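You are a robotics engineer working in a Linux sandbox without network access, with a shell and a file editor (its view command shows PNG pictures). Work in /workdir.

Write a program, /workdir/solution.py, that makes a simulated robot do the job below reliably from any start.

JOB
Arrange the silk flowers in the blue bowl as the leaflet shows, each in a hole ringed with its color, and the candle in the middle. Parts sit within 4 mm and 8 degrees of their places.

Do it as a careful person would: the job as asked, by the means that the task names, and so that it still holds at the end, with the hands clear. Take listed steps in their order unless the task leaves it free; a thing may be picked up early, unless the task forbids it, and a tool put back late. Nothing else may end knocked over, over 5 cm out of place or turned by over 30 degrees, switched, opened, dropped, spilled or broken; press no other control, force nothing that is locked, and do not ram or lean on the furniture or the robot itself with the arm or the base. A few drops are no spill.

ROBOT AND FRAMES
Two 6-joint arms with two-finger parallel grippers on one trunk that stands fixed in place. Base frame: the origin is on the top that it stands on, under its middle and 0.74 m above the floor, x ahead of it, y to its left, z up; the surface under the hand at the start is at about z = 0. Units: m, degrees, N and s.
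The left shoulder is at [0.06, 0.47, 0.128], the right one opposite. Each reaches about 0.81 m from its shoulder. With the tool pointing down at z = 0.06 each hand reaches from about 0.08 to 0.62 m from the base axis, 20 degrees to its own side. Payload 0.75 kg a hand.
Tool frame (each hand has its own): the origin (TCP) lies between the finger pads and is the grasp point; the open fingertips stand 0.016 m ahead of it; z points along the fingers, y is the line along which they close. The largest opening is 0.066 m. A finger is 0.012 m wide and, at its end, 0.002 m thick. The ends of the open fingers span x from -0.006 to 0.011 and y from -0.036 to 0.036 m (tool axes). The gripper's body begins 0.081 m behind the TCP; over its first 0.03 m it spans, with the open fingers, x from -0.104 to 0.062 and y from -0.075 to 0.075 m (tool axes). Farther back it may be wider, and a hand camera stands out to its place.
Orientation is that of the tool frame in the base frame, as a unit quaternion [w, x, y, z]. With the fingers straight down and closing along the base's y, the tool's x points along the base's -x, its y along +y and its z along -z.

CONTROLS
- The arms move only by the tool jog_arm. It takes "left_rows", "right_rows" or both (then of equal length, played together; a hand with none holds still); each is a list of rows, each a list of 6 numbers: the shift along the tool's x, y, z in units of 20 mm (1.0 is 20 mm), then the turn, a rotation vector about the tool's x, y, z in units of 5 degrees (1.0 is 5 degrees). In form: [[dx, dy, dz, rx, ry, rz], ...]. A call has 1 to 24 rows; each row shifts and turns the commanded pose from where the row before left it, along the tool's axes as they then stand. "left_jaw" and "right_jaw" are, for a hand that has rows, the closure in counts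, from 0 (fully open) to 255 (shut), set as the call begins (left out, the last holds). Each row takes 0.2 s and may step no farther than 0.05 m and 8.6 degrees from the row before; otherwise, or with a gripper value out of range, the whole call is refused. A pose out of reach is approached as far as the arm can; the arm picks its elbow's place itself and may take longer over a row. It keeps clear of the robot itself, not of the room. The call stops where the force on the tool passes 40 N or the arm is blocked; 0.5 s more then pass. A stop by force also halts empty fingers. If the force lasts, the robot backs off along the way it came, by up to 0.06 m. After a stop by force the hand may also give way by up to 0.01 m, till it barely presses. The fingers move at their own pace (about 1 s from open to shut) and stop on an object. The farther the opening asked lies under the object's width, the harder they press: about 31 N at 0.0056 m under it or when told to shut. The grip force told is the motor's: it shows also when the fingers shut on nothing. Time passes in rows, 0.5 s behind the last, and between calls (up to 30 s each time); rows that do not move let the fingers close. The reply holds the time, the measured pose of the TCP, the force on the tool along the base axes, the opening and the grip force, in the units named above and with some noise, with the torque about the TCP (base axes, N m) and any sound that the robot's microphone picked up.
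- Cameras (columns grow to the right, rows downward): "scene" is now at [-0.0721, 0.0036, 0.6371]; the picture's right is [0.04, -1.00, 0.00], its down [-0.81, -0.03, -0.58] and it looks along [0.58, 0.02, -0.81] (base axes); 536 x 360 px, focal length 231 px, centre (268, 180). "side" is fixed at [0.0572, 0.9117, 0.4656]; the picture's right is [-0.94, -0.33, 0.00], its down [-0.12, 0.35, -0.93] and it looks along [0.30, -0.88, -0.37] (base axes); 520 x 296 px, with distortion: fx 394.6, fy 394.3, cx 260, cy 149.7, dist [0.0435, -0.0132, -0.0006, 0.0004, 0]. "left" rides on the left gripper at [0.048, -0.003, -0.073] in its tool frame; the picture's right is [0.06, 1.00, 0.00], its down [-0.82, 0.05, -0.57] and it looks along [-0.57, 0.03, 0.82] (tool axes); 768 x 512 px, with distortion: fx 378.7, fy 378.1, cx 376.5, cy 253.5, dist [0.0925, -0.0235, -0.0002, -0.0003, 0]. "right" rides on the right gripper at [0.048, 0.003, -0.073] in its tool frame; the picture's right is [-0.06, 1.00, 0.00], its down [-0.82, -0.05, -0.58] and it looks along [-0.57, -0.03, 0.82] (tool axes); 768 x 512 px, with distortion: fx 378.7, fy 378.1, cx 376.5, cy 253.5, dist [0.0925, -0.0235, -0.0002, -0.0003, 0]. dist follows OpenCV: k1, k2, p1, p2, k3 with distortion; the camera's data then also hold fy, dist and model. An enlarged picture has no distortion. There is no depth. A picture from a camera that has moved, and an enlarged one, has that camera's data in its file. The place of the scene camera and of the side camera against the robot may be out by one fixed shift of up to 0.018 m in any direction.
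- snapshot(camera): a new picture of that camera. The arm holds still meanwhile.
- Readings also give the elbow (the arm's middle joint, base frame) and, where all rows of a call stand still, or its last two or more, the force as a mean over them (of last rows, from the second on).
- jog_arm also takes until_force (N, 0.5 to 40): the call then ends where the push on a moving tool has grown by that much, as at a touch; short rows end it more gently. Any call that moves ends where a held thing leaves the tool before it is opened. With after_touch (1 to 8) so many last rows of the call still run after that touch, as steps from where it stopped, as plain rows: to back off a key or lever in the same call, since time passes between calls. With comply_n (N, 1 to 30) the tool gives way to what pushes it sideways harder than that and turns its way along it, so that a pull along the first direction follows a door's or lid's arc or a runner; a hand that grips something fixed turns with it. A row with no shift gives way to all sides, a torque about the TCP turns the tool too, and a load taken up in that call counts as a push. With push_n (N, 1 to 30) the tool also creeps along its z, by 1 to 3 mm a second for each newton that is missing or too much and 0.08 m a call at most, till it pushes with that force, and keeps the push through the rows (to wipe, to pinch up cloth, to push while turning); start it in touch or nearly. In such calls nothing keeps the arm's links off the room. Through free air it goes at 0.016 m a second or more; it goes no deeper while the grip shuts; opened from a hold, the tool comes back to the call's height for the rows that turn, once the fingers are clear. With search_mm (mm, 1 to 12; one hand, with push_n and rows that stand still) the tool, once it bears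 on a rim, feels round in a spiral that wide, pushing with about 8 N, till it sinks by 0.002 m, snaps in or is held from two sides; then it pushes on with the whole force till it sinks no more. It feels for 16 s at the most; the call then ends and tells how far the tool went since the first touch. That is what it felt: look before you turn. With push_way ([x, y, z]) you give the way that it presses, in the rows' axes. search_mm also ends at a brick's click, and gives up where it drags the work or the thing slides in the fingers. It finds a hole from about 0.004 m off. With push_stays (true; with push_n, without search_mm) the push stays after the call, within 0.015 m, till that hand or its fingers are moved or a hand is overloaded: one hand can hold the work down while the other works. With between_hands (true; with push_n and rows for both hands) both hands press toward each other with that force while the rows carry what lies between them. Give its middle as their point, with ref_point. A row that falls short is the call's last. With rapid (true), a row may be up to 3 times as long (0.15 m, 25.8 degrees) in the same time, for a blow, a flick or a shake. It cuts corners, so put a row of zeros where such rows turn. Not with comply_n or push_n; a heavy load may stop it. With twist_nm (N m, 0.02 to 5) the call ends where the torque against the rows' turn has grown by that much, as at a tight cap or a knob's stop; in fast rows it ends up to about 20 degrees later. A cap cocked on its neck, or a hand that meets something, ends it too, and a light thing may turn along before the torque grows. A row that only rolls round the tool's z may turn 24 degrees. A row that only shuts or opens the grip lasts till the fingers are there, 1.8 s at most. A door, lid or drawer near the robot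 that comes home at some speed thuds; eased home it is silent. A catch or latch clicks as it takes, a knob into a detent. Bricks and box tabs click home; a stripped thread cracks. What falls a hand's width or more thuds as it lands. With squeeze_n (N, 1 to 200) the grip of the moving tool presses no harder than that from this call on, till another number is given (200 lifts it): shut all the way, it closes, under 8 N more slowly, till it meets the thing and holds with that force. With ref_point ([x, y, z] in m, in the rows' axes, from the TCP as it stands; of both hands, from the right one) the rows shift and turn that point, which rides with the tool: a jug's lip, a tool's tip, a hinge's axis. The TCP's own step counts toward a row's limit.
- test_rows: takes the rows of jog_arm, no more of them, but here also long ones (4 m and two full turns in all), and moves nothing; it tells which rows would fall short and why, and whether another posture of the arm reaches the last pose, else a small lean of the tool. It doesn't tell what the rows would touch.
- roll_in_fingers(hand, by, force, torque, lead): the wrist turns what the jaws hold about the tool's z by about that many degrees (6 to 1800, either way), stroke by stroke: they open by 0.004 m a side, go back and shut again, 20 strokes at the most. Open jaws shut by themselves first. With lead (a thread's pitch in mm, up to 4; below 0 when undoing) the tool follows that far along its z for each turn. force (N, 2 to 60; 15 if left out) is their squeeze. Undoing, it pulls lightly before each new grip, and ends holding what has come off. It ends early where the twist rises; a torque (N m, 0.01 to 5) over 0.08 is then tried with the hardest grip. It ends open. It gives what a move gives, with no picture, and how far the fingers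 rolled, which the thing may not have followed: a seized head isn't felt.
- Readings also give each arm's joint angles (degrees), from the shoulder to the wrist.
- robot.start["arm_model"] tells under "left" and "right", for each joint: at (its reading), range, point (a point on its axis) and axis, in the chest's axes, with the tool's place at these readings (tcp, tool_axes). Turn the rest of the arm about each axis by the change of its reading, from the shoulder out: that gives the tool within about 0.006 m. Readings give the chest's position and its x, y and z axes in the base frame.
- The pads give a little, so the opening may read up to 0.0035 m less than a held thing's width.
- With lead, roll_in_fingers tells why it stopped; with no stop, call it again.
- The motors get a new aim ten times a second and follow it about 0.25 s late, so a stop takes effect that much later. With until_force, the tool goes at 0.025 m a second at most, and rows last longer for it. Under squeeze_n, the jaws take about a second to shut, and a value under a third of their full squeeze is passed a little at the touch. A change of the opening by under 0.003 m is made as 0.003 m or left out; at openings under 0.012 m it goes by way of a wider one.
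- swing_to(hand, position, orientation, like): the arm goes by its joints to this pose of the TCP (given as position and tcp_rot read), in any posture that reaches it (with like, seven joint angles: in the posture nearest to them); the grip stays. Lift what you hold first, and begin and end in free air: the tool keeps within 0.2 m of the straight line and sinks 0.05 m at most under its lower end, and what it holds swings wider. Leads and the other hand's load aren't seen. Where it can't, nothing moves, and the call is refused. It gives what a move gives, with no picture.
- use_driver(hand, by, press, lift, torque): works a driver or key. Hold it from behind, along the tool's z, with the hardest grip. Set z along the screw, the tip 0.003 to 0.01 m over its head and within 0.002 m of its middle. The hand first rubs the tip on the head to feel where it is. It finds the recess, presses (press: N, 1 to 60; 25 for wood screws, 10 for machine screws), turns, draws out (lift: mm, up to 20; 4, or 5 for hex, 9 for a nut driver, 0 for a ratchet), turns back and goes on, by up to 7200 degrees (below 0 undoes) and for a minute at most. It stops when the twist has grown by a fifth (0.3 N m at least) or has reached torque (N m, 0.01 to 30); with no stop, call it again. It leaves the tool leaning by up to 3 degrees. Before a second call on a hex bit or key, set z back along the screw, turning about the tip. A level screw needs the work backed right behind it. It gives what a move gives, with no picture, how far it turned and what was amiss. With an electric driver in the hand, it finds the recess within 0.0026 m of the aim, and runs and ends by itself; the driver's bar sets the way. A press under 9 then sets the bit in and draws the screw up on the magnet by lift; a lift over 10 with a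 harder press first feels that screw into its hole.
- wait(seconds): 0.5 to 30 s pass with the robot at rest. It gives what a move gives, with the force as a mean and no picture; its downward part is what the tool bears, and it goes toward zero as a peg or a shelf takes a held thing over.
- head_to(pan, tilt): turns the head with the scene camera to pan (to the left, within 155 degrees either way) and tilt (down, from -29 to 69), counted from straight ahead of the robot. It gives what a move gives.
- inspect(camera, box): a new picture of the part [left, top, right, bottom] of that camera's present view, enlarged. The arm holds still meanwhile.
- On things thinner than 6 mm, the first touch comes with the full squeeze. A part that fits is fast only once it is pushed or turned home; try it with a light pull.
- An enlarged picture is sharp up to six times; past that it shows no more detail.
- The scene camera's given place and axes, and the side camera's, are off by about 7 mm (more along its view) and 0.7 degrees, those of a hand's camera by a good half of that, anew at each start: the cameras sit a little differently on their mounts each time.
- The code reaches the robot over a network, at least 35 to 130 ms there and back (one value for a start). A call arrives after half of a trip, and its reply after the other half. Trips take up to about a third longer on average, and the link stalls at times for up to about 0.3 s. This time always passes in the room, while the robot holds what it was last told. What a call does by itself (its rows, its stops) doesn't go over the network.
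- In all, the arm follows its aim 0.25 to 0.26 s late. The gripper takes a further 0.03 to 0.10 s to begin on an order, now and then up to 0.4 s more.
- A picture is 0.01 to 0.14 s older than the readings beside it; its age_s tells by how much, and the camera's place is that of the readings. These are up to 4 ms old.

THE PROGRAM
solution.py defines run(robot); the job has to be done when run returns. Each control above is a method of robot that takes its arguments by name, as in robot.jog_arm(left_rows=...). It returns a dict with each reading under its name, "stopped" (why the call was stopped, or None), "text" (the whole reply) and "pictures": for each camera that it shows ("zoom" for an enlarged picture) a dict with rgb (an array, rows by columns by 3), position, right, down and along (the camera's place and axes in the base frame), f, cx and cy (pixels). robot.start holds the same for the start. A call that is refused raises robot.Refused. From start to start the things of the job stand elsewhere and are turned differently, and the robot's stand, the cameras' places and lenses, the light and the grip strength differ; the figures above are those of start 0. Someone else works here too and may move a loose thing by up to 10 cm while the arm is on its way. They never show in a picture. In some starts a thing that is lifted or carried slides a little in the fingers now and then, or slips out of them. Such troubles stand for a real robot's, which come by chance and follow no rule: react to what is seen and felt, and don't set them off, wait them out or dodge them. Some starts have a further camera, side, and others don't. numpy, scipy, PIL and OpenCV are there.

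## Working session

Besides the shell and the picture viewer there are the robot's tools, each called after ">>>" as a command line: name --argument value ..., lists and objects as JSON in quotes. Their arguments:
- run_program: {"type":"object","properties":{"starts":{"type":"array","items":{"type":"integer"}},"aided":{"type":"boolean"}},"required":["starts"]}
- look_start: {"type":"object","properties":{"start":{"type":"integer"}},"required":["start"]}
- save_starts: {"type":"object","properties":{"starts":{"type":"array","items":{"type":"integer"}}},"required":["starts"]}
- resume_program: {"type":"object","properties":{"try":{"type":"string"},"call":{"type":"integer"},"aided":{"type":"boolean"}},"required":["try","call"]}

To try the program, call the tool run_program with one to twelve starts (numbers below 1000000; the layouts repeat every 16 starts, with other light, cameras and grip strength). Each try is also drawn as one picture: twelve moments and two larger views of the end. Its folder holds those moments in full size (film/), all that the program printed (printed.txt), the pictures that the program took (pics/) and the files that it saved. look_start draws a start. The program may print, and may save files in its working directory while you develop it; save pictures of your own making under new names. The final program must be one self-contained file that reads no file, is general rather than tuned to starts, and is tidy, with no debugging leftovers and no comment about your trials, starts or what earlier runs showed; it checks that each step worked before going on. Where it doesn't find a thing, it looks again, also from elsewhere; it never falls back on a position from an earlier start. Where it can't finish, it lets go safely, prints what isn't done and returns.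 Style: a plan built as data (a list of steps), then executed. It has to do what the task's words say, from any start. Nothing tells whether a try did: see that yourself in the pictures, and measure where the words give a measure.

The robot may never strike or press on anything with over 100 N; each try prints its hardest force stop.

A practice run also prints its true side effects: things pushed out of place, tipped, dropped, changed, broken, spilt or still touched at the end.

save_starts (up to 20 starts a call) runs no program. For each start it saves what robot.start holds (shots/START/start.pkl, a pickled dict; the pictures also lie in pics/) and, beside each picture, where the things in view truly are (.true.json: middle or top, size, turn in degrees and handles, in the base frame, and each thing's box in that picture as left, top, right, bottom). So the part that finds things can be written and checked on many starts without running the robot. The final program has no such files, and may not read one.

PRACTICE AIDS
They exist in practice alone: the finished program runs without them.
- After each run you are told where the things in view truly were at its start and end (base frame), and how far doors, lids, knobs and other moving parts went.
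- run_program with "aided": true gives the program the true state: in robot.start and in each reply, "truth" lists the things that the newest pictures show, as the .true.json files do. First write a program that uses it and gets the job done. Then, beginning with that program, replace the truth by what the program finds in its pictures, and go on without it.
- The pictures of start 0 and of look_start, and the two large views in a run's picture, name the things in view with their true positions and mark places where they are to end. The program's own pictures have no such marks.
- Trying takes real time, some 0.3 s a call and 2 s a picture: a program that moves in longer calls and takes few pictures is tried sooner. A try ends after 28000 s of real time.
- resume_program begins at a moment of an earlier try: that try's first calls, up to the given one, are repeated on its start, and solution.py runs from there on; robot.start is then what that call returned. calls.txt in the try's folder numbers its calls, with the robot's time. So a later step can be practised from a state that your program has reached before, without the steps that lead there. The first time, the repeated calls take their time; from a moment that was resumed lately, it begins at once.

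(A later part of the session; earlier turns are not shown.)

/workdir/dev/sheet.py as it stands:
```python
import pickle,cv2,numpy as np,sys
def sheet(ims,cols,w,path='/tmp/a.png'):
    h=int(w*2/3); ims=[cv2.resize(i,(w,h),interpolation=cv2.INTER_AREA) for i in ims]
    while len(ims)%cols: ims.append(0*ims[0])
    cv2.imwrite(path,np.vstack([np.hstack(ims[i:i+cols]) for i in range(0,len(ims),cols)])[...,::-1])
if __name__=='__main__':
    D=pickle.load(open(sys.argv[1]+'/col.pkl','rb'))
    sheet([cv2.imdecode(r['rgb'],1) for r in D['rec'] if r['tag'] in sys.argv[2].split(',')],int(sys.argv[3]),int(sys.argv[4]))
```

```bash
cd /workdir/dev; cat s5_plan.py; cat show.sh pics.py ed.py; ls; ls ../runs
```

```text
# ---------------------------------------------------------------- choosing how to take and to put a part

ROLLS = pose(rot_z(np.radians(np.arange(0, 360, 10))))
BACK_OFF = np.array([0.0, 0.025, 0.05])    # along the tool, from a part that the open fingers are round
OVER_MOUTH = 0.035                         # a part starts on its way into a hole this far over it
GOOD_ENOUGH = 5.0                          # least score of a pick and a put together, of 8 at best


@dataclass(frozen=True)
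class Hold:
    """A way to hold a part."""
    kind: Kind
    at: float        # where along the part
    lean: float      # angle between the tool and the part's axis; above zero the stem points to the camera's side
    ahead: float     # how much nearer to the fingertips than usual
    radius: float
    width: float     # opening that should be read
    cost: float

    @property
    def point(self):
        return PAD + self.ahead * UP

    def held(self):
        """The part in the tool's frame."""
        axis = rot_y(np.radians(self.lean)) @ -UP
        return Stick(self.kind, self.point - axis * self.at, axis)


def head_holds(kind):
    """Holds with which a part can be put into its hole."""
    return [Hold(kind, kind.head, lean, ahead, kind.head_radius, kind.grip_width, abs(abs(lean) - 45) / 100 + 0.2 * (lean < 0) + 80 * ahead)
            for ahead in (0.0, 0.005) for lean in (45, 60, 75, 90, 30, 20, -30, -45, -60, -75, -90)]


def other_holds(kind):
    """Holds that only serve to move a part."""
    neck = kind.head - kind.head_half
    return [Hold(kind, kind.head, -120, 0.002, kind.head_radius, kind.grip_width, 0.7)] + [
        Hold(kind, at, lean, 0.007, kind.stem_radius + 0.003, 1.4 * kind.stem_radius, 0.6 + abs(abs(lean) - 90) / 100 + 5 * (neck - at))
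        for at in np.arange(neck - 0.015, 0.015, -0.018) for lean in (90, -90, 65, -65, 115, -115) if abs(lean) == 90 or at < neck - 0.03]


def tools_at(frames, held):
    """Tool poses that bring the held part into those frames, with the hand on the side of their x axis."""
    return frames @ inverse(frame_along(held.tip, held.axis, -UP))


def shifted(tools, shifts):
    return pose(position=shifts) @ tools[..., None, :, :]


def backed(tools, distances):
    return tools[..., None, :, :] @ shift(z=-np.asarray(distances))


def rate(arm, strokes, radius, hard, soft=()):
    """How roomy each stroke is for a hand that is just open round that radius. Soft solids may be brushed."""
    q = arm.backward(strokes)
    room, scores = stroke_room(q), np.full(len(q), -np.inf)
    keep = np.flatnonzero((room > 2) & (strokes[:, 0, 2, 2] < 0.1))
    if len(keep):
        hand = hand_balls(2 * radius + 0.003)
        hard_gap, soft_gap = (arm.clearance(q[keep], hand, solids, 4).min(-1) for solids in (hard, soft))
        score = 1.5 * ramp(hard_gap, 0, 0.015) + 1.5 * ramp(soft_gap, -0.01, 0.012) + ramp(room[keep], 0, 14)
        scores[keep] = np.where((hard_gap > 0.0015) & (soft_gap > -0.008), score, -np.inf)
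    return scores


def best_opening(tool, radius, solids):
    """The opening that leaves the fingers as much room inside as outside."""
    def room(opening):
        balls = hand_balls(opening)
        return min(opening / 2 - radius, np.min(gaps(apply(tool, balls[:, :3]), solids) - balls[:, 3]))

    return min(FULL_OPENING, max(2 * radius + np.arange(0.004, 0.021, 0.002), key=room))


def way_out(stick, solids):
    """Shifts that take the part up, after a slide from under whatever is over it."""
    slides = [np.zeros(3)]
    if stick.axis[2] < 0.8:
        slides += [direction(bearing) * far + 0.002 * UP for bearing, far in zip(*grid(np.arange(16) * np.pi / 8, (0.025, 0.05, 0.09)))]
    balls = stick.balls()

    def trouble(slide):
        shifts = np.vstack([np.linspace(0, slide, 9)[1:], slide + np.outer(np.arange(1, 9) * 0.008, UP)])
        overlap = np.maximum(balls[:, 3] - gaps(balls[:, :3] + shifts[:, None], solids), 0)
        return np.sum(overlap.max(-1) * norm(np.diff(shifts, axis=0, prepend=0))) + 0.0015 * norm(slide)

    slide = min(slides, key=trouble)
    return np.array([slide, slide + 0.04 * UP, slide + 0.08 * UP])


@dataclass
class Stroke:
    """The best of several strokes: its score and the tool's pose at the part."""
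    score: float
    tool: np.ndarray


def best_stroke(scores, tools):
    return Stroke(scores.max(), tools[scores.argmax()])


@dataclass
class Errand:
    """Which arm takes which part, and how. Without a hole, the part is only moved to where it can be taken better."""
    stick: Stick
    arm: Arm
    hold: Hold
    tool: np.ndarray
    hole: Hole = None


class Planner(Cell):
    def hard_solids(self, arm):
        return self.table.built_solids() + self.surroundings(arm)

    def plan_pick(self, arm, hold, stick, out):
        tools = tools_at(stick.frame() @ ROLLS, hold.held())
        strokes = np.concatenate([backed(tools, BACK_OFF[::-1]), shifted(tools, out)], 1)
        sunk = max(0, stick.kind.head_radius + 0.001 - stick.head[2])    # it can't be: the table is that much lower there
        scores = rate(arm, shift(z=sunk) @ strokes, hold.radius, self.hard_solids(arm), self.table.loose_solids(without=stick))
        return best_stroke(scores - np.abs(tools[:, 2, 1]), tools)

    def plan_put(self, arm, held, radius, hole, table=None):
        """The tool's pose is the one with the part's lower end at the hole's mouth."""
        table = table or self.table
        mouth = table.frog @ hole.frame()
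        tools, axis = tools_at(mouth @ ROLLS, held), mouth[:3, 2]
        going_in = shifted(tools, np.outer([OVER_MOUTH, 0, -hole.depth - 0.003], axis))
        strokes = np.concatenate([going_in, backed(going_in[:, -1], BACK_OFF[1:])], 1)
        return best_stroke(rate(arm, strokes, radius, table.solids() + self.surroundings(arm)), tools)

    def plan_errand(self, sticks, whim, like=None):
        """The best next errand for those parts; they are shared out among the holes so that few need be moved first."""
        kind, table = sticks[0].kind, self.table
        outs = [way_out(stick, table.built_solids() + table.loose_solids(without=stick)) for stick in sticks]

        def plan_picks(holds):
            ways = [(arm, hold) for arm in self.arms for hold in holds]
            picks = [[self.plan_pick(arm, hold, stick, out) for arm, hold in ways] for stick, out in zip(sticks, outs)]
            scores = np.array([[pick.score - 10 * norm(out[0]) for pick in row] for row, out in zip(picks, outs)])
            scores += [0.5 * (arm is (like and like.arm)) - hold.cost for arm, hold in ways] + RNG.normal(0, whim, scores.shape)
            return ways, picks, scores

        ways, picks, taking = plan_picks(head_holds(kind))
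        holes = table.empty(kind)
        putting = np.array([[self.plan_put(arm, hold.held(), hold.radius, hole).score + 0.5 * (hole is (like and like.hole))
                             for arm, hold in ways] for hole in holes])
        both = taking[:, None] + putting
        best = both.max(-1)
        log('  plan', kind.name, 'take', taking.max(-1).round(1), 'put', putting.max(-1).round(1), 'both', best.round(1).tolist())  #DEV
        s, h = max(zip(*linear_sum_assignment(np.maximum(best, 0), maximize=True)), key=lambda pair: best[pair])
        if best[s, h] > GOOD_ENOUGH:
            w = both[s, h].argmax()
            return Errand(sticks[s], *ways[w], picks[s][w].tool, holes[h])
        ways, picks, taking = plan_picks(head_holds(kind) + other_holds(kind))
        s, w = np.unravel_index(taking.argmax(), taking.shape)
        if np.isinf(taking[s, w]):
            raise Setback(f"no hand can get at a {kind.name}")
        return Errand(sticks[s], *ways[w], picks[s][w].tool)

    def plan_lay_down(self, arm, held, radius):
        """Tool pose that lays the held part on a free place, best on one from which it can go straight into a hole."""
        kind, count = held.kind, 1500
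        axes = direction(RNG.uniform(0, 2 * np.pi, count), np.radians(kind.lying_slope))
        tips = RNG.uniform((0.08, -0.42, 0), (0.5, 0.45, 0), (count, 3)) - axes * (1, 1, 0) * kind.head + UP * (kind.stem_radius + 0.002)
        points = tips[:, None] + axes[:, None] * np.linspace(0, kind.length, 8)[:, None]
        free = gaps(points, self.obstacles(arm)).min(-1) - kind.head_radius
        keep = np.flatnonzero((free > 0.015) & np.all((points[..., :2] > TABLE_LOW + 0.06) & (points[..., :2] < TABLE_HIGH - 0.06), (1, 2)))[:400]
        frames = frame_along(tips[keep], axes[keep])

        def rate_there(arm, held, radius):
            tools = tools_at(frames, held)
            strokes = np.concatenate([shifted(tools, [0.08 * UP]), backed(tools, BACK_OFF)], 1)
            return rate(arm, strokes, radius, self.obstacles(arm))

        ways = [(max(self.plan_put(a, hold.held(), hold.radius, hole).score for hole in self.table.empty(kind)) - hold.cost, a, hold)
                for a in self.arms for hold in head_holds(kind)[:11]]
        onward = np.max([rate_there(a, hold.held(), hold.radius) + score for score, a, hold in sorted(ways, key=lambda w: -w[0])[:10]], 0)
        scores = rate_there(arm, held, radius) + np.maximum(onward, 0) + ramp(free[keep], 0, 0.05)
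        if not np.isfinite(scores).any():
            raise Setback(f"there is no place to lay the {kind.name} down")
        return best_stroke(scores, tools_at(frames, held)).tool

    def plan_frog_aside(self, arm, held):
        """Tool pose that stands the held frog on a free place near by."""
        places = RNG.uniform((0.1, -0.4, FROG_HEIGHT), (0.5, 0.45, FROG_HEIGHT), (600, 3))
        free = gaps(places, self.obstacles(arm), 0.2) - FROG_RADIUS
        tools = pose(rot_z(RNG.uniform(0, 2 * np.pi, len(places))), places) @ inverse(held)
        strokes = np.concatenate([shifted(tools, [0.08 * UP]), backed(tools, BACK_OFF)], 1)
        scores = rate(arm, strokes, CUP_RADIUS, self.obstacles(arm)) + 8 * ramp(free, 0, 0.03) - 4 * norm(places - arm.tool[:3, 3])
        if not np.isfinite(scores).any():
            raise Setback("there is no place to stand the frog on")
        return best_stroke(scores, tools).tool

    def access(self, turn):
        """How well the arms would get at all holes of the frog if it sat in the bowl with that turn."""
        scores = []
        for hole in RINGED_HOLES:
            earlier = [other for other in RINGED_HOLES if KINDS.index(other.kind) < KINDS.index(hole.kind)]
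            table = replace(self.table, frog=pose(rot_z(turn), np.r_[self.table.bowl, SEATED_HEIGHT]), loose=[], filled=earlier)
            scores.append([max(0, *(self.plan_put(arm, hold.held(), hold.radius, hole, table).score for hold in head_holds(hole.kind)[:3]))
                           for arm in self.arms])
        return 2 * np.max(scores, 1).min() + np.mean(scores)

    def plan_frog(self):
        """The arm that carries the frog, its tool's pose in the frog's frame and the frog's turn in the bowl."""
        turns = np.radians(np.arange(0, 360, 15))
        access = np.tile([self.access(turn) for turn in turns[:8]], 3)
        leans = np.radians([0, 15, -15, 30, -30])
        grasps = (shift(z=0.017) @ ROLLS[:, None] @ pose(rot_y(np.pi + leans)) @ pose(position=-PAD)).reshape(-1, 4, 4)
        seats = pose(rot_z(turns), np.r_[self.table.bowl, SEATED_HEIGHT])
        without_frog, options = replace(self.table, frog=None), []
        for arm in self.arms:
            def rate_at(frog):
                strokes = np.concatenate([shifted(frog @ grasps, [0.09 * UP]), backed(frog @ grasps, BACK_OFF)], 1)
                return rate(arm, strokes, CUP_RADIUS + 0.004, without_frog.fixed_solids() + self.surroundings(arm), without_frog.loose_solids())

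            scores = rate_at(self.table.frog) + [rate_at(seat) for seat in seats] + access[:, None] - 2 * np.tile(np.abs(leans), len(ROLLS))
            t, g = np.unravel_index(scores.argmax(), scores.shape)
            options.append((scores[t, g], arm, grasps[g], turns[t]))
        score, *choice = max(options, key=lambda option: option[0])
        log('  frog plan', access[:8].round(1), score, choice[0].name, choice[1][:3, 2], np.degrees(choice[2]))  #DEV
        if np.isinf(score):
            raise Setback("no arm can carry the frog to the bowl")
        return choice
#!/bin/bash
# show.sh run from to
awk -v a=$2 -v b=$3 -F'[][|]' '$2>=a && $2<=b' /workdir/runs/$1/dev.txt | grep -v "${4:-path\|survey\|calibrated\|leaflet\|settle\| plan }" | sed 's/  */ /g' | cut -c1-150
import sys,glob,cv2,numpy as np
from sheet import sheet
# pics.py cols width run:n,n run:n
ims=[]
for a in sys.argv[3:]:
    r,ns=a.split(':')
    for n in ns.split(','):
        f=sorted(glob.glob(f'/workdir/runs/{r}/pics/*.png'),key=lambda p:abs(int(p.split('/')[-1].split('_')[0])-int(n)))[0]
        im=cv2.imread(f)[...,::-1].copy(); cv2.putText(im,f.split('/')[-1][:-4],(5,30),0,1,(0,255,255),2); ims.append(im)
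sheet(ims,int(sys.argv[1]),int(sys.argv[2]))
class F:
    def __init__(s,p): s.p='/workdir/dev/'+p; s.t=open(s.p).read()
    def rep(s,a,b):
        assert s.t.count(a)==1,(s.t.count(a),a); s.t=s.t.replace(a,b); s.save(); return s
    def between(s,a,b,new):
        i=s.t.index(a); j=s.t.index(b,i) if b else len(s.t); s.t=s.t[:i]+new+s.t[j:]; s.save(); return s
    def save(s): open(s.p,'w').write(s.t)
build.py
col1.py
ed.py
exp_appr.py
exp_hyst.py
feas.py
lint.py
load.py
old
pics.py
s1_base.py
s2_sight.py
s3_find.py
s4_cell.py
s5_plan.py
s6_job.py
s9_dev.py
sheet.py
show.sh
tdiag.py
thold.py
tplan.py
tsticks.py
002_start1
003_start12
004_start0
005_start10
005_start26
005_start9
006_start10
007_start10
008_start10
009_start10
009_start6
010_start12
011_start0
011_start1
011_start2
011_start3
011_start4
011_start5
011_start6
011_start7
012_start10
012_start11
012_start13
012_start14
012_start15
012_start8
012_start9
013_start1
013_start10
014_start1
014_start10
015_start10
016_start10
017_start32
017_start34
017_start37
017_start44
017_start45
017_start46
```

```bash
cd /workdir/dev; ./show.sh 017_start34 365 520
```

```text
[365|423|656s] advance 32 [ 0.92 -0.0289 -6.1195] [-0.5 4.5 2.7]
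[365|423|656s] pushed 25.9 True [-0.5 4.5 2.7] 0.0358
[367|425|660s] seated white chrysanthemum 120 frog [0.3536 0.0224 0.0787]
[368|426|660s] shows right white chrysanthemum 1.0 1.0 57.0
[368|426|660s] STEP set red rose 1 0
[375|433|680s] close rose mid [ 0.306 -0.433 0.021] axis [-0.79 -0.55 0.28] fit [1. 1. 1.] score 57 ERR [ 3.3 -0.5 7.7] dtilt -5.3
[375|433|680s] errand right lean 60 at 0.103 hole 180 [ 0.2724 -0.457 0.0327]
[379|437|693s] shows right red rose 1.0 1.0 76.0
[380|438|695s] approach [-1. -0. 1.2] [-1.25 -0.56 0.27 1.58 0.32 -1.51] lag [ 0.55 0.54 -0.47 -1.27 -0.66 1.4 ] way [ 1.2 4. 2.2 2. -6.3 -1.8]
[381|439|696s] approach [ 0.7 0.3 -0.3] [ 0.04 0.11 0.03 0.15 -0.27 -0.39] lag [ 0.52 0.46 -0.49 -1.37 -0.47 1.68] way [ 1.2 4. 2.2 2. -6.3 -1.8]
[382|440|697s] approach [ 0.8 1.7 -0.4] [ 0.33 0.32 -0.11 0.28 -0.13 0.02] lag [ 0.35 0.3 -0.44 -1.51 -0.4 1.67] way [ 1.2 4. 2.2 2. -6.3 -1.8]
[383|441|699s] at grasp [ 1.7 0.6 -1.4] [-0.1 -0.1 1.8]
[384|442|701s] grip 0.0344 0.032
[390|450|716s] in hand turned 9.9 grip [-9.5 0.8 7.3] fit [0.985 1. 0.8054] axis [-0.8933 -0.1524 -0.4228]
[390|450|716s] held rose mid [ 0.454 -0.117 0.136] axis [ 0.41 -0.7 0.59] fit [0.99 1. 0.81] score 32 ERR [ 3.2 -3.8 4.5] dtilt -2.9
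[391|452|716s] track 8 [-0.0012 -0.024 0.0856] -0.0
[393|454|724s] approach [-11.1 8.4 1.1] [ 1.14 0.49 -0.29 -1.59 -0.02 1.68] lag [-0.79 -0.18 -0.15 0.08 -0.38 -0.01] way [-1.5 2.8 1.6 -2.8 -1.6 4.4]
[394|455|725s] approach [ 0.2 -0.7 -1.5] [ 0.03 0.14 -0.02 0.32 0.15 -0.31] lag [-0.81 -0.29 -0.14 -0.15 -0.49 0.21] way [-1.5 2.8 1.6 -2.8 -1.6 4.4]
[395|456|726s] approach [-0.4 -0.1 1.6] [ 0.12 -0.02 -0.2 0.24 0.33 -0.39] lag [-0.87 -0.28 -0.04 -0.27 -0.65 0.41] way [-1.5 2.8 1.6 -2.8 -1.6 4.4]
[396|457|728s] advance -4 [ 0.2882 0.023 -0.6746] [-0.5 1. 1.5]
[397|458|729s] advance 0 [-0.1913 -0.5612 -0.3905] [-0.2 0.5 0.9]
[398|459|730s] advance 4 [ 0.4583 0.0696 -0.6832] [0.4 0.1 1.4]
[399|460|731s] advance 8 [ 0.4057 0.4952 -0.6335] [-0.2 1. 0.4]
[400|461|732s] advance 12 [-0.5251 0.1977 0.6488] [-0.1 0.3 1.8]
[401|462|733s] advance 17 [0.3553 0.439 0.3333] [-1. 0.2 1.4]
[402|463|734s] advance 22 [ 0.2057 0.6584 -0.8873] [-0.4 0.2 0.8]
[403|464|736s] advance 26 [0.3102 1.0739 0.5351] [-0.3 -2.6 2. ]
[404|465|737s] advance 29 [ 0.2197 0.5795 -2.1702] [-2. -4.1 3.5]
[405|466|738s] STOPPED stopped in row 3 (right hand): the held thing left the tool; the commanded pose is now the measured one
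[405|466|738s] SETBACK Setback('the right arm was stopped on its way (stopped in row 3 (right hand): the held thing left the tool; the commanded pose 
[405|466|738s] STEP set red rose 1 1
[414|476|754s] track 5 [-0.7224 0.0469 0.0396] -0.111
[441|509|802s] close rose mid [ 0.532 -0.4 0.014] axis [-0.99 -0.01 0.16] fit [0.97 0.96 1. ] score 58 ERR [ 3.5 -3.5 1.1] dtilt 1.5
[441|509|802s] errand right lean -60 at 0.103 hole 180 [ 0.4891 -0.401 0.0212]
[444|512|810s] shows right red rose 1.0 1.0 42.0
[445|513|813s] approach [-4.8 3.6 -8.5] [ 0.07 0.69 0.68 1.95 -0.44 -1.51] lag [-0.07 -0.69 -0.68 -1.95 0.44 1.51] way [-1.2 3.4 -1.6 -2. -3.3 1.8]
[446|514|814s] approach [-0.5 -0.1 -1.3] [-0.11 0.18 -0.06 0.44 0.16 -0.31] lag [ 0.01 -0.82 -0.64 -2.26 0.33 1.72] way [-1.2 3.4 -1.6 -2. -3.3 1.8]
[447|515|815s] approach [ 0.4 -0.3 0.8] [-0.13 -0.04 -0.12 0.33 0.12 -0.33] lag [ 0.07 -0.8 -0.58 -2.43 0.27 1.89] way [-1.2 3.4 -1.6 -2. -3.3 1.8]
[448|516|817s] at grasp [-1.2 1.5 -0.6] [-3.2 -0.8 1.1]
[449|517|819s] grip 0.032 0.032
[455|525|839s] in hand turned 3.1 grip [1.9 0.1 1.4] fit [0.9879 0.9938 0.998 ] axis [ 0.8647 0.0547 -0.4992]
[455|525|839s] held rose mid [ 0.412 -0.078 0.188] axis [ 0.29 -0.52 0.8 ] fit [0.99 0.99 1. ] score 33 ERR [ 7.5 -1.6 1.8] dtilt 0.4
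[456|527|839s] track 5 [-0.0282 -0.0126 0.0404] 0.0
[459|530|849s] approach [-3.3 6.7 18.4] [ 0.35 -0.67 -0.77 -2.74 0.29 2.02] lag [-0.27 -0.13 0.19 0.31 -0.02 -0.13] way [-1.4 2.2 1.6 -2.3 -1.6 4.1]
[460|531|850s] approach [-4. 2.1 2.6] [ 0.44 -0.17 0.09 -0.61 0.02 0.45] lag [-0.58 -0.02 0.12 0.74 -0.04 -0.45] way [-1.4 2.2 1.6 -2.3 -1.6 4.1]
[461|532|852s] approach [-0.9 -0.1 -0.8] [ 0.11 0.01 -0.01 0.31 -0. -0.24] lag [-0.63 -0.02 0.13 0.59 -0.04 -0.33] way [-1.4 2.2 1.6 -2.3 -1.6 4.1]
[462|533|853s] advance -4 [0.1126 0.0116 0.0409] [-1.7 1.1 2.7]
[463|534|854s] advance 0 [ 0.0209 0.1175 -0.779 ] [-1.3 1.5 3.2]
[464|535|855s] advance 4 [-0.4573 -0.1674 -1.5818] [-1.4 1.3 3. ]
[465|536|856s] advance 8 [-0.138 -0.9478 -2.2628] [-1.7 0.9 3.4]
[466|537|858s] advance 12 [-1.1524 -2.8342 -6.1456] [-4.3 0.6 9.6]
[467|538|859s] advance 17 [ -3.6798 -4.7417 -15.0163] [-6.6 1.6 11.7]
[467|538|859s] pushed 2.0 True [-6.6 1.6 11.7] 0.0294
[473|546|871s] in hand turned 60.4 grip [-0.1 0. -0.1] fit [0. 0. 0.1625] axis [ 0.8636 -0.0799 0.4979]
[473|546|871s] held rose mid [0.188 0.038 0.154] axis [0.66 0.23 0.72] fit [0. 0. 0.16] score 1 ERR [-44.7 -35.7 -46.9] dtilt -61.9
[473|546|871s] SETBACK Setback('the red rose is not to be seen in the hand') 
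[473|546|871s] STEP set red rose 1 2
[477|550|882s] approach [ 1.4 7.2 30.3] [-0.28 -2.21 -1.24 1.06 0.01 -0.17] lag [-0.65 2.46 1.53 -0.02 -0.09 -0.02] way [ 0. 1.8 2.7 -2. -4.3 1.8]
[478|551|884s] approach [-2.2 12.8 32.4] [ 0.61 -2.28 -1.11 -0.61 -1.42 -0.27] lag [-1.08 4.05 2.3 0.41 0.9 0.17] way [ 0. 1.8 2.7 -2. -4.3 1.8]
[479|552|886s] STOPPED stopped in row 5 (right hand): the force on the tool passed its limit at 47 N (the readings are from after the stop); the comma
[479|552|886s] SETBACK Setback('the right arm was stopped on its way (stopped in row 5 (right hand): the force on the tool passed its limit at 47 N (t
[479|552|886s] STEP set red rose 1 3
[482|555|893s] approach [-6.6 3.1 2.5] [ 0.61 -0.04 -0.26 0.18 -0.31 -0.41] lag [-0.61 0.04 0.26 -0.18 0.31 0.41] way [ 0. 1.8 3.5 2. -4.5 -1.8]
[483|556|894s] approach [-6.5 4.2 6.9] [ 0.64 -0.34 -0.45 0.14 -0.33 -0.28] lag [-1.06 0.28 0.58 -0.28 0.53 0.6 ] way [ 0. 1.8 3.5 2. -4.5 -1.8]
[484|557|895s] approach [-6.1 5.2 11.3] [ 0.61 -0.63 -0.67 0.15 -0.26 -0.36] lag [-1.36 0.59 0.91 -0.35 0.66 0.78] way [ 0. 1.8 3.5 2. -4.5 -1.8]
[485|558|898s] approach [15.7 -5.3 -7.3] [-1.37 0.57 0.08 -0.59 0.49 0.67] lag [-0.54 0.25 0.86 0. 0.37 0.38] way [ 0. 1.8 3.5 2. -4.5 -1.8]
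[486|559|900s] approach [10. -4.5 -6.7] [-0.88 0.45 0.2 -0.41 0.43 0.2 ] lag [-0.1 0.03 0.76 0.21 0.15 0.29] way [ 0. 1.8 3.5 2. -4.5 -1.8]
[487|560|901s] approach [ 6. -2. -5.1] [-0.54 0.24 0.46 -0.12 -0.34 -0.05] lag [ 0.12 -0.07 0.58 0.26 0.29 0.31] way [ 0. 1.8 3.5 2. -4.5 -1.8]
[488|561|904s] approach [-1.4 -2.9 -7.5] [0.01 0.37 0.58 0.23 0.1 0.11] lag [ 0.11 -0.29 0.23 0.12 0.23 0.24] way [ 0. 1.8 3.5 2. -4.5 -1.8]
[489|562|905s] approach [-1.1 -0.3 -1.5] [0.06 0.11 0.06 0.14 0.04 0.05] lag [ 0.09 -0.35 0.2 0.05 0.21 0.21] way [ 0. 1.8 3.5 2. -4.5 -1.8]
[490|563|906s] approach [-0.5 -0. 0.4] [ 0.09 -0.06 0.03 -0.16 0. 0.32] lag [ 0.05 -0.32 0.19 0.11 0.21 0.09] way [ 0. 1.8 3.5 2. -4.5 -1.8]
[499|573|922s] track 5 [ 1.2837 -0.1494 0.0435] -0.007
```

```bash
cd /workdir/runs; grep -h "pushed" 017_*/dev.txt | sed 's/  */ /g' | awk '{print $3,$4,$5,$6,$7,$8,$9,$10}' | column -c 200; grep -h "in hand" 017_*/dev.txt | sed 's/  */ /g' | cut -d' ' -f5-16 | column -c 200
```

```text
bash: column: command not found
bash: column: command not found
```

```bash
cd /workdir/runs; for r in 017_start34 017_start37 017_start44 017_start45 017_start46; do echo $r; grep -h "pushed\|in hand\|  grip \|errand\| close \|SETBACK" $r/dev.txt | sed 's/  */ /g' | awk '/close/{e=$0; sub(/.*ERR/,"ERR",e); sub(/dtilt/,"dt",e); cl=e} /errand/{er=$3" "$5" h"$9} / grip 0/{g=$3} /in hand/{t=$0; sub(/.*turned/,"t",t); sub(/fit.*/,"",t)} /pushed/{print er,"|",cl,"|",g,"|",t,"|",$3,$4,$NF} /SETBACK/{print substr($0,1,110)}' ; done
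```

```text
017_start34
[80|97|145s] SETBACK Setback('the frog does not come to rest in the bowl') 
[125|150|217s] SETBACK Setback('the frog does not come to rest in the bowl') 
[158|190|271s] SETBACK Setback('the left arm was stopped on its way (stopped in row 8 (left hand): the held th
left 45 h0 | ERR [ 6.2 -1.4 3.5] dt -2.3 | 0.0362 | t 1.8 grip [-1.9 -0.2 -1. ]  | 25.5 True 0.0362
left 60 h240 | ERR [ 6.3 -2.6 6.1] dt -3.9 | 0.0362 | t 3.9 grip [-5.2 -0.1 4.3]  | 24.8 True 0.0362
right -75 h120 | ERR [ 1.8 -2.2 1.9] dt -0.8 | 0.0358 | t 0.5 grip [-1.6 -0. 0.5]  | 25.9 True 0.0358
[405|466|738s] SETBACK Setback('the right arm was stopped on its way (stopped in row 3 (right hand): the held 
right -60 h180 | ERR [ 3.5 -3.5 1.1] dt 1.5 | 0.032 | t 3.1 grip [1.9 0.1 1.4]  | 2.0 True 0.0294
[473|546|871s] SETBACK Setback('the red rose is not to be seen in the hand') 
[479|552|886s] SETBACK Setback('the right arm was stopped on its way (stopped in row 5 (right hand): the force
right -60 h180 | ERR [ 6.5 -1.6 5.5] dt -0.5 | 0.0339 | t 4.5 grip [0.6 0. 4.5]  | 13.7 True 0.0325
right -60 h180 | ERR [ 6.5 -1.6 5.5] dt -0.5 | 0.0339 | t 48.5 grip [8.3 0. 4.5]  | -2.7 True 0.0315
right -60 h180 | ERR [ 6.5 -1.6 5.5] dt -0.5 | 0.0339 | t 60.9 grip [15.2 -0.3 0.5]  | -1.6 True 0.031
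right -60 h180 | ERR [ 6.5 -1.6 5.5] dt -0.5 | 0.0339 | t 0.7 grip [14. 0.3 2.1]  | -12.7 True 0.0291
right -60 h180 | ERR [ 6.5 -1.6 5.5] dt -0.5 | 0.0339 | t 40.4 grip [17.6 -0.1 8.8]  | 24.2 True 0.0278
left 45 h60 | ERR [7.5 2.3 4.3] dt -1.3 | 0.0334 | t 2.3 grip [-6.2 -0.3 0. ]  | 24.9 True 0.0333
[671|774|1249s] SETBACK Setback('no loose red rose is in sight') 
[706|816|1313s] SETBACK Setback('no hand can get at a red rose') 
[737|854|1367s] SETBACK Setback('no loose red rose is in sight') 
[764|888|1408s] SETBACK Setback('no loose red rose is in sight') 
[793|924|1454s] SETBACK Setback('no loose red rose is in sight') 
[830|969|1532s] SETBACK Setback('the red rose has been moved') 
017_start37
right 45 h240 | ERR [-3.7 -2.3 -3.3] dt -1.5 | 0.0354 | t 0.8 grip [-1.7 -0. 0.5]  | 27.8 True 0.0354
left -90 h120 | ERR [-0.5 -2.8 -4. ] dt -0.4 | 0.0345 | t 0.4 grip [1.7 0.2 2.6]  | 27.8 True 0.0345
left 60 h0 | ERR [ 0.7 -3.3 -0.9] dt -0.5 | 0.0348 | t 0.1 grip [0.2 0.3 2. ]  | 26.6 True 0.0348
left 60 h180 | ERR [-3.5 -2. 2.4] dt -1.6 | 0.0333 | t 2.8 grip [-5.4 0.1 3. ]  | 27.5 True 0.0316
right -60 h300 | ERR [-0.7 5.2 21.7] dt -19.0 | 0.0342 | t 3.1 grip [-4.1 0.4 9.1]  | 26.3 True 0.0342
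[345|386|610s] SETBACK Setback('the fingers did not close on the red rose') 
left 45 h60 | ERR [-3.1 -1.3 -2. ] dt 0.5 | 0.0322 | t 2.4 grip [-1.8 0.5 -1.2]  | 26.1 True 0.0316
right 60 h270 | ERR [-3.6 -2.5 -1.7] dt 0.5 | 0.0241 | t 1.9 grip [-2. 0.3 3.5]  | 25.0 True 0.0241
right -75 h150 | ERR [-6.7 -1.6 -2.5] dt 0.8 | 0.0229 | t 1.4 grip [2.6 0.1 1.5]  | 8.9 True 0.022
right -75 h150 | ERR [-6.7 -1.6 -2.5] dt 0.8 | 0.0229 | t 1.5 grip [3.1 0.3 0.3]  | -7.4 True 0.022
right -75 h150 | ERR [-6.7 -1.6 -2.5] dt 0.8 | 0.0229 | t 2.6 grip [-0.4 0.5 2.3]  | 9.1 True 0.0206
right -75 h150 | ERR [-6.7 -1.6 -2.5] dt 0.8 | 0.0229 | t 1.3 grip [ 4.4 0.1 -1.9]  | 8.3 True 0.0203
right -75 h150 | ERR [-6.7 -1.6 -2.5] dt 0.8 | 0.0229 | t 0.7 grip [ 3.5 -0. -2.5]  | 26.6 True 0.0203
left 45 h30 | ERR [-3.1 -1.6 -1.8] dt -0.6 | 0.0235 | t 2.8 grip [-2.3 -0.4 1.9]  | 24.2 True 0.0235
left 45 h0 | ERR [-1.4 -2.2 0.2] dt 0.4 | 0.0139 | t 2.0 grip [-0.1 1. 5. ]  | 25.1 True 0.0139
017_start44
[76|93|123s] SETBACK Setback('the frog does not come to rest in the bowl') 
[122|147|204s] SETBACK Setback('the frog does not come to rest in the bowl') 
[164|197|272s] SETBACK Setback('the frog does not come to rest in the bowl') 
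left 75 h240 | ERR [-2.7 -2.9 1.2] dt 4.8 | 0.0344 | t 5.3 grip [ 1.2 -0. -1.2]  | 26.8 True 0.0344
right -60 h0 | ERR [ 55.1 -12.9 75.8] dt 4.2 | 0.0355 | t 1.9 grip [-0.9 -0. 0.4]  | 26.3 True 0.0355
left 45 h120 | ERR [-4. -0.6 4.4] dt -2.5 | 0.0346 | t 1.4 grip [-1.1 -0.3 0.3]  | 25.7 True 0.0346
right 45 h300 | ERR [-1.4 0.2 3.2] dt 1.3 | 0.0329 | t 1.7 grip [ 1.2 -0. 0.7]  | 25.1 True 0.0327
right -30 h180 | ERR [0.2 1.3 0.6] dt 0.4 | 0.0317 | t 2.4 grip [ 0.4 0.1 -1.2]  | 24.5 True 0.0315
right -60 h60 | ERR [-0.4 -0.5 1.1] dt 1.0 | 0.0321 | t 1.5 grip [2.4 0.2 2.4]  | 25.4 True 0.0319
right 45 h30 | ERR [-0.8 -0.8 0.4] dt -0.3 | 0.0238 | t 0.9 grip [-0.6 -0.1 0.3]  | 23.5 True 0.0236
right 60 h270 | ERR [-2.5 2.1 0.3] dt 0.7 | 0.0226 | t 0.4 grip [ 0.9 -0.3 -1.1]  | 22.9 True 0.0224
right -45 h150 | ERR [-1.3 0.8 -0.9] dt 1.0 | 0.0224 | t 1.8 grip [ 1.3 -0. -2.3]  | 23.0 True 0.0224
left 45 h0 | ERR [-3.8 -0.6 2.4] dt 1.5 | 0.0139 | t 2.9 grip [ 2.3 -1.8 -1.4]  | 19.0 True 0.0139
017_start45
[59|75|107s] SETBACK Setback("the bowl's recess is not to be seen") 
[96|120|164s] SETBACK Setback('the frog does not sit flat in the bowl') 
left 45 h0 | ERR [-3.9 0.3 -1. ] dt 0.6 | 0.0347 | t 0.6 grip [-0.8 0.1 -0.7]  | 26.4 True 0.0347
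left 45 h240 | ERR [ -5.8 -20.4 15.5] dt -18.9 | 0.0354 | t 2.1 grip [0.3 0.3 4.8]  | 26.4 True 0.0354
right 60 h120 | ERR [-5.1 -1.1 -0.2] dt 1.3 | 0.0345 | t 1.3 grip [-0.3 -0.2 3.1]  | 24.8 True 0.0345
right 60 h180 | ERR [-4.2 -0.1 1.6] dt 0.1 | 0.0323 | t 1.0 grip [ 0.8 -0.2 -0.3]  | 24.9 True 0.0323
left 45 h60 | ERR [-4.4 -0.1 4.6] dt -2.4 | 0.0338 | t 4.8 grip [-4.9 -0.2 6.6]  | 27.4 True 0.0338
[379|436|700s] SETBACK Setback('no loose red rose is in sight') 
[409|473|742s] SETBACK Setback('no loose red rose is in sight') 
[437|508|794s] SETBACK Setback('no loose red rose is in sight') 
[469|547|859s] SETBACK Setback('the red rose is not where it was seen') 
[500|585|915s] SETBACK Setback('no loose red rose is in sight') 
[529|621|965s] SETBACK Setback('no loose red rose is in sight') 
017_start46
left 45 h0 | ERR [ 5.8 -4.5 -1.6] dt 2.0 | 0.0355 | t 2.7 grip [-0.2 -0.4 -2.3]  | 26.5 True 0.035
left 45 h120 | ERR [ 3.5 -3. 0.4] dt 1.7 | 0.0358 | t 2.4 grip [-0.4 0.1 1.8]  | 26.0 True 0.0358
right 75 h240 | ERR [-2.3 -1.1 0.5] dt -0.7 | 0.0344 | t 2.1 grip [-0.4 0.2 1.3]  | 25.5 True 0.0343
right 45 h180 | ERR [-4.2 -5. 7.3] dt -3.2 | 0.0338 | t 1.0 grip [-4. 0.1 4.5]  | 24.8 True 0.0338
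left -75 h300 | ERR [ 2. -2.1 2. ] dt 1.4 | 0.0334 | t 2.3 grip [-0. 0. -0.2]  | 28.0 True 0.0332
left 45 h60 | ERR [-3.2 1.4 3.5] dt 1.5 | 0.0325 | t 1.4 grip [-0.3 -0. -0.2]  | 26.7 True 0.0323
right 60 h30 | ERR [-3.2 -1.7 0.5] dt 0.3 | 0.0228 | t 1.2 grip [ 0.4 1. -1.1]  | 24.2 True 0.0227
left 60 h270 | ERR [ 0. -0.2 2.4] dt 0.5 | 0.0239 | t 1.0 grip [-3.2 -0.1 -0.4]  | 24.7 True 0.0238
right 75 h150 | ERR [ 1.6 -3.9 3.9] dt 0.2 | 0.0226 | t 2.5 grip [-0.3 0.7 5.4]  | 23.2 True 0.0224
left 45 h0 | ERR [ 4.9 -2.2 0.6] dt 1.5 | 0.0136 | t 1.0 grip [3.3 0. 0.4]  | 25.0 True 0.0137
```

```bash
cd /workdir/runs; for r in 017_start34 017_start37 017_start44 017_start45 017_start46; do echo $r; awk -F'[][|]' '$2<260' $r/dev.txt | grep -B9 "frog down" | grep "advance\|frog down\|by hand" | sed 's/  */ /g' | cut -c1-90 | sed 's/\[[0-9]*|[0-9]*|[0-9]*s\]//' | awk '/advance (-27|-20)/{next}{print}'; done
```

```text
017_start34
 frog by hand 5 [ 2.2 -0.4 -0.4] 1.8
 frog by hand 5 [-0.1 -0.4 -0.1] 0.4
 advance -12 [ -1.2207 0.8388 -10.2689] [ 1.8 -1.8 -6.2]
 frog down [-0.7 -1.4 22.3] True [ 1.8 -1.8 -6.2]
 frog by hand 6 [ 0.3 0.3 -0. ] 1.4
 frog by hand 6 [-0.1 -0.3 0. ] 0.2
 advance -12 [ 0.2617 0.841 -9.9348] [ 0.7 0.1 -4.8]
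 frog down [ 0.6 -1. 22. ] True [ 0.7 0.1 -4.8]
 frog by hand 4 [0.1 0.2 0.1] 0.1
 advance -12 [-0.4113 0.3587 -4.2429] [ 3.6 -5.2 -6.6]
 advance -4 [-0.5992 0.0981 -5.2646] [ 2.1 -2.7 -5.2]
 advance 2 [-0.8059 0.1391 -7.9531] [-0.4 0.4 -5.7]
 frog down [-0.6 -0.6 6. ] True [-0.4 0.4 -5.7]
017_start37
 frog by hand 5 [ 0.1 -0.1 -0.5] 0.2
 advance -12 [ 0.0934 0.62 -0.8523] [-0.7 -0.4 -4.9]
 advance -4 [-0.3747 0.111 0.6383] [-0.3 0. -5.3]
 advance 2 [-0.3892 0.1951 -3.5684] [ 0.3 -0.2 5.7]
 advance 7 [-0.3783 0.1836 -8.4646] [-2.8 2.7 12. ]
 frog down [-0.2 -0.3 1.5] True [-2.8 2.7 12. ]
017_start44
 frog by hand 5 [-0.4 0.6 -0.5] 2.6
 frog by hand 5 [0.3 0.5 0.2] 1.6
 advance -12 [ 1.0399 0.0107 -6.9776] [-0.2 -3.6 -5.5]
 frog down [ 1. -0. 19.] True [-0.2 -3.6 -5.5]
 frog by hand 5 [-0.4 0.1 -0.6] 1.3
 frog by hand 5 [-0.2 -0.3 -0.1] 0.1
 advance -12 [ 0.4117 0.0416 -8.1153] [-0.5 -3.6 -2.4]
 frog down [ 0.5 -0.1 20.1] True [-0.5 -3.6 -2.4]
 frog by hand 6 [-1.3 -0.7 -0.4] 1.1
 frog by hand 6 [0.2 0.5 0.1] 0.4
 frog down [-0.4 -1. 28. ] True [ 1.6 -2.9 -5.2]
 frog by hand 5 [-0.3 0.1 -0.1] 0.1
 advance -12 [0.8809 0.432 0.19 ] [ 0.4 0.7 -4.4]
 advance -4 [ 0.5401 1.1389 -0.0038] [ 0.5 0.6 -5.8]
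 advance 2 [ 1.2406 0.4898 -2.1125] [-1.8 -1.1 -0.4]
 advance 7 [ 1.2545 0.3891 -6.7985] [-2.3 -2.9 11.1]
 frog down [ 1.4 0.2 -0.2] True [-2.3 -2.9 11.1]
017_start45
 frog by hand 7 [ 0.1 0.6 -0.5] 2.1
 frog by hand 7 [ 0.3 -0. 0.2] 0.4
 advance -12 [-1.3343 -1.763 -3.4164] [ 0.2 -1.8 -0.5]
 advance -4 [-1.8855 -3.3772 -6.2295] [-4.9 7.1 9.7]
 frog down [-2.8 2.7 10.2] True [-4.9 7.1 9.7]
 frog by hand 6 [0.4 0.3 0.2] 0.7
 advance -12 [ 0.1469 0.3331 -0.3451] [ 0. -0.4 -5.4]
 advance -4 [ 0.0973 -0.1158 -0.6334] [-1. -0.8 -4.4]
 advance 2 [ 0.1804 -0.3173 -1.1176] [ 0. -0.6 -4.4]
 advance 7 [ 0.2551 -0.1946 -5.7106] [-0.4 0. 8.5]
 advance 12 [ 0.2977 -0.2949 -10.5901] [-3.3 5. 15.6]
 frog down [ 0.3 0.3 -1.4] True [-3.3 5. 15.6]
017_start46
 frog by hand 5 [-0.3 0.2 0.1] 0.3
 advance -12 [ 2.5288 -1.6909 -0.8445] [ 1.3 0.1 -4.8]
 advance -4 [ 2.1012 -1.0845 -2.0471] [ 0.5 1.2 -4.8]
 advance 2 [-0.3892 -0.2601 -2.8436] [-1.4 2.8 3.2]
 advance 7 [-0.3951 -0.2557 -7.7634] [-2.4 4. 10.6]
 frog down [-0.4 0. 0.8] True [-2.4 4. 10.6]
```

```bash
cd /workdir/runs; ./../dev/show.sh 017_start37 325 400 "path\|calibrated\|leaflet\|approach\|advance"; ./../dev/show.sh 017_start37 440 530 "path\|calibrated\|leaflet\|approach"
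```

```text
[328|369|577s] pushed 26.3 True [-3.1 -5.1 5.3] 0.0342
[330|371|581s] seated red rose 300 frog [0.3767 0.1166 0.0734]
[331|372|581s] shows right red rose 1.0 1.0 40.0
[331|372|581s] STEP set red rose 3 0
[331|372|581s] plan red rose take [-inf] put [4.] both [[-inf]]
[336|377|592s] close rose mid [ 0.318 -0.402 0.014] axis [-0.15 0.97 0.19] fit [0.9 0.32 1. ] score 48 ERR [-5.4 0.8 -2.2] dtilt -0.7
[336|377|592s] plan red rose take [-inf] put [4.] both [[-inf]]
[336|377|592s] errand right lean 90 at 0.072 hole None [ 0.3112 -0.3604 0.0217]
[339|380|599s] shows right red rose 1.0 1.0 117.0
[343|384|606s] at grasp [ 0.2 0.2 -1.5] [ 0.8 -0.9 1.6]
[344|385|608s] grip 0.0084 0.004549999999999999
[345|386|610s] SETBACK Setback('the fingers did not close on the red rose') 
[345|386|610s] STEP set red rose 3 1
[352|394|621s] track 4 [0.0299 0.0057 0.008 ] 0.001
[376|424|656s] survey rose mid [ 0.354 -0.372 0.015] axis [-0.96 0.26 0.12] fit [0.61 0.12 0.86] score 62
[376|424|656s] survey tulip mid [ 0.355 -0.462 0.009] axis [-0.99 -0.06 0.09] fit [0.96 0.86 0.97] score 118
[376|424|656s] survey tulip mid [ 0.414 -0.386 0.01 ] axis [ 0.99 -0.14 0.08] fit [ 0.8 -0.07 1. ] score 95
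[376|424|656s] survey tulip mid [ 0.301 -0.042 0.01 ] axis [-0.61 0.79 0.08] fit [0.84 0.81 0.92] score 85
[376|424|656s] survey candl mid [0.405 0.461 0.103] axis [-0.02 -0.02 1. ] fit [0.53 0. 0.99] score 30
[376|424|656s] plan red rose take [3.] put [4.] both [[-inf]]
[380|428|667s] close rose mid [ 0.313 -0.402 0.014] axis [-0.15 0.98 0.16] fit [0.95 0. 1. ] score 45 ERR [-6.1 0.8 -4.1] dtilt -1.1
[380|428|667s] close rose mid [ 0.325 -0.408 0.024] axis [0.17 0.88 0.45] fit [ 0.81 -0.07 0.36] score 26 ERR [ 5.9 -4.9 6. ] dtilt -18.6
[380|428|667s] plan red rose take [2.3] put [4.] both [[-inf]]
[380|428|667s] errand right lean 90 at 0.072 hole None [ 0.3063 -0.3602 0.0207]
[384|432|679s] shows right red rose 1.0 1.0 116.0
[388|436|685s] at grasp [ 0.3 -0.4 -0.9] [ 0.3 -0.1 1.7]
[389|437|687s] grip 0.0075 0.004549999999999999
[397|445|706s] plan red rose take [4.3] put [4.] both [[8.3]]
[441|492|789s] close tulip mid [ 0.412 -0.385 0.009] axis [ 0.99 -0.12 0.08] fit [0.98 1. 1. ] score 46 ERR [-3.6 -2.5 -1.7] dtilt 0.5
[441|492|789s] plan yellow tulip take [4.3] put [4. 4. 4.5] both [[7.7, 8.3, 8.8]]
[441|492|789s] errand right lean 60 at 0.158 hole 270 [ 0.4802 -0.394 0.0148]
[444|495|796s] shows right yellow tulip 1.0 1.0 79.0
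[448|499|802s] at grasp [ 1.8 -0.3 -0.4] [ 5.7 0.2 -0.5]
[449|500|804s] grip 0.0241 0.023
[455|508|817s] in hand turned 1.9 grip [-2. 0.3 3.5] fit [0.9832 0.9989 0.999 ] axis [-0.8732 0.0285 -0.4865]
[455|508|817s] held tulip mid [ 0.39 -0.079 0.154] axis [ 0.4 -0.59 0.69] fit [0.98 1. 1. ] score 42 ERR [-2.2 -3.8 -1.8] dtilt -0.0
[456|510|817s] track 4 [ 0.0236 -0.0715 0.0262] 0.001
[461|515|827s] advance -4 [ 0.111 0.0321 -0.4702] [0.2 0.3 0.5]
[462|516|828s] advance 0 [-1.0053 -0.404 -0.1505] [ 0.3 -0.4 0.9]
[463|517|829s] advance 4 [-0.6902 -0.3505 -0.4317] [-0.1 0.9 1.3]
[464|518|830s] advance 8 [ 0.1668 -0.1949 1.5296] [ 0.4 -1.9 0.1]
[465|519|831s] advance 12 [-0.1079 0.0325 -0.114 ] [0.6 0.4 1.7]
[466|520|832s] advance 17 [ 0.1063 0.8718 -0.0311] [ 0.2 -0.3 1.6]
[467|521|834s] advance 22 [-0.0632 0.4079 0.6871] [-0.2 -1. 1.5]
[468|522|835s] advance 26 [ 0.1533 0.0684 -1.055 ] [1. 0.1 1.8]
[469|523|836s] advance 29 [ 0.2776 0.2449 -4.0319] [-0.6 -1.9 4.6]
[469|523|836s] pushed 25.0 True [-0.6 -1.9 4.6] 0.0241
[471|525|840s] seated yellow tulip 270 frog [0.3767 0.1166 0.0734]
[472|526|840s] shows right yellow tulip 1.0 1.0 84.0
[472|526|840s] STEP set yellow tulip 2 0
[472|526|840s] plan yellow tulip take [3.4 3.1] put [4. 4.] both [[-inf, 7.4], [7.1, 7.1]]
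[477|531|852s] close tulip mid [ 0.356 -0.473 0.009] axis [-1. 0.05 0.07] fit [1. 0.94 0.96] score 48 ERR [-6.7 -1.6 -2.5] dtilt 0.8
[477|531|852s] plan yellow tulip take [3.8] put [4. 4.5] both [[-inf, 8.3]]
[477|531|852s] errand right lean -75 at 0.158 hole 150 [ 0.2881 -0.4694 0.0136]
[480|534|858s] shows right yellow tulip 0.88 1.0 54.0
[484|538|864s] at grasp [-3.1 0.6 -2.5] [ 1.2 -0.5 1.3]
[485|539|866s] grip 0.0229 0.023
[492|548|886s] in hand turned 1.4 grip [2.6 0.1 1.5] fit [0.9827 0.8351 0.65 ] axis [ 0.96 -0.0102 -0.2797]
[492|548|886s] held tulip mid [ 0.501 -0.134 0.194] axis [ 0.64 -0.1 0.76] fit [0.98 0.84 0.65] score 30 ERR [-1.7 -3.5 -3.2] dtilt 1.5
[493|550|886s] track 4 [ 0.0149 -0.0321 0.0241] 0.0
[498|555|897s] advance -4 [-2.808 0.3798 0.4473] [ 1.2 6. -0.6]
[499|556|898s] advance 0 [-4.0545 0.4722 0.2774] [0.9 6.3 0.5]
[500|557|900s] advance 4 [-2.8131 0.3777 -4.3935] [ 0.6 3.3 -0.7]
[501|558|901s] advance 8 [-0.873 0.3925 -3.5 ] [-0.5 5. -0.7]
[502|559|902s] advance 12 [-1.4084 1.3144 -3.6596] [1.3 6.1 0. ]
[503|560|903s] advance 17 [-1.0724 1.6323 -8.0876] [-1.4 -2.7 -0.5]
[503|560|903s] pushed 8.9 True [-1.4 -2.7 -0.5] 0.022
[508|567|913s] in hand turned 1.5 grip [3.1 0.3 0.3] fit [0.9816 0.9157 0. ] axis [ 0.9537 -0.0262 -0.2997]
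[508|567|913s] held tulip mid [ 0.356 -0.086 0.167] axis [ 0.31 -0.58 0.75] fit [0.98 0.92 0. ] score 28 ERR [ 0. -2.8 -1.6] dtilt 0.3
[509|569|913s] track 4 [ 0.1104 -0.4902 0.0274] 0.005
[517|577|928s] advance -4 [ 0.7125 2.0774 -6.2084] [ 1.5 6.3 -1.3]
[518|578|930s] advance 0 [ 1.0555 1.7824 -7.3917] [0.3 3.6 1.1]
[518|578|930s] pushed -7.4 True [0.3 3.6 1.1] 0.022
[526|588|955s] in hand turned 2.6 grip [-0.4 0.5 2.3] fit [0.9747 0. 1. ] axis [ 0.9582 -0.0667 -0.2783]
[526|588|955s] held tulip mid [ 0.384 -0.097 0.164] axis [ 0.75 -0.08 0.66] fit [0.97 0. 1. ] score 26 ERR [-4.1 -1.9 -7.7] dtilt 3.7
[527|590|955s] track 4 [ 0.1074 -0.4842 0.0276] 0.005
```

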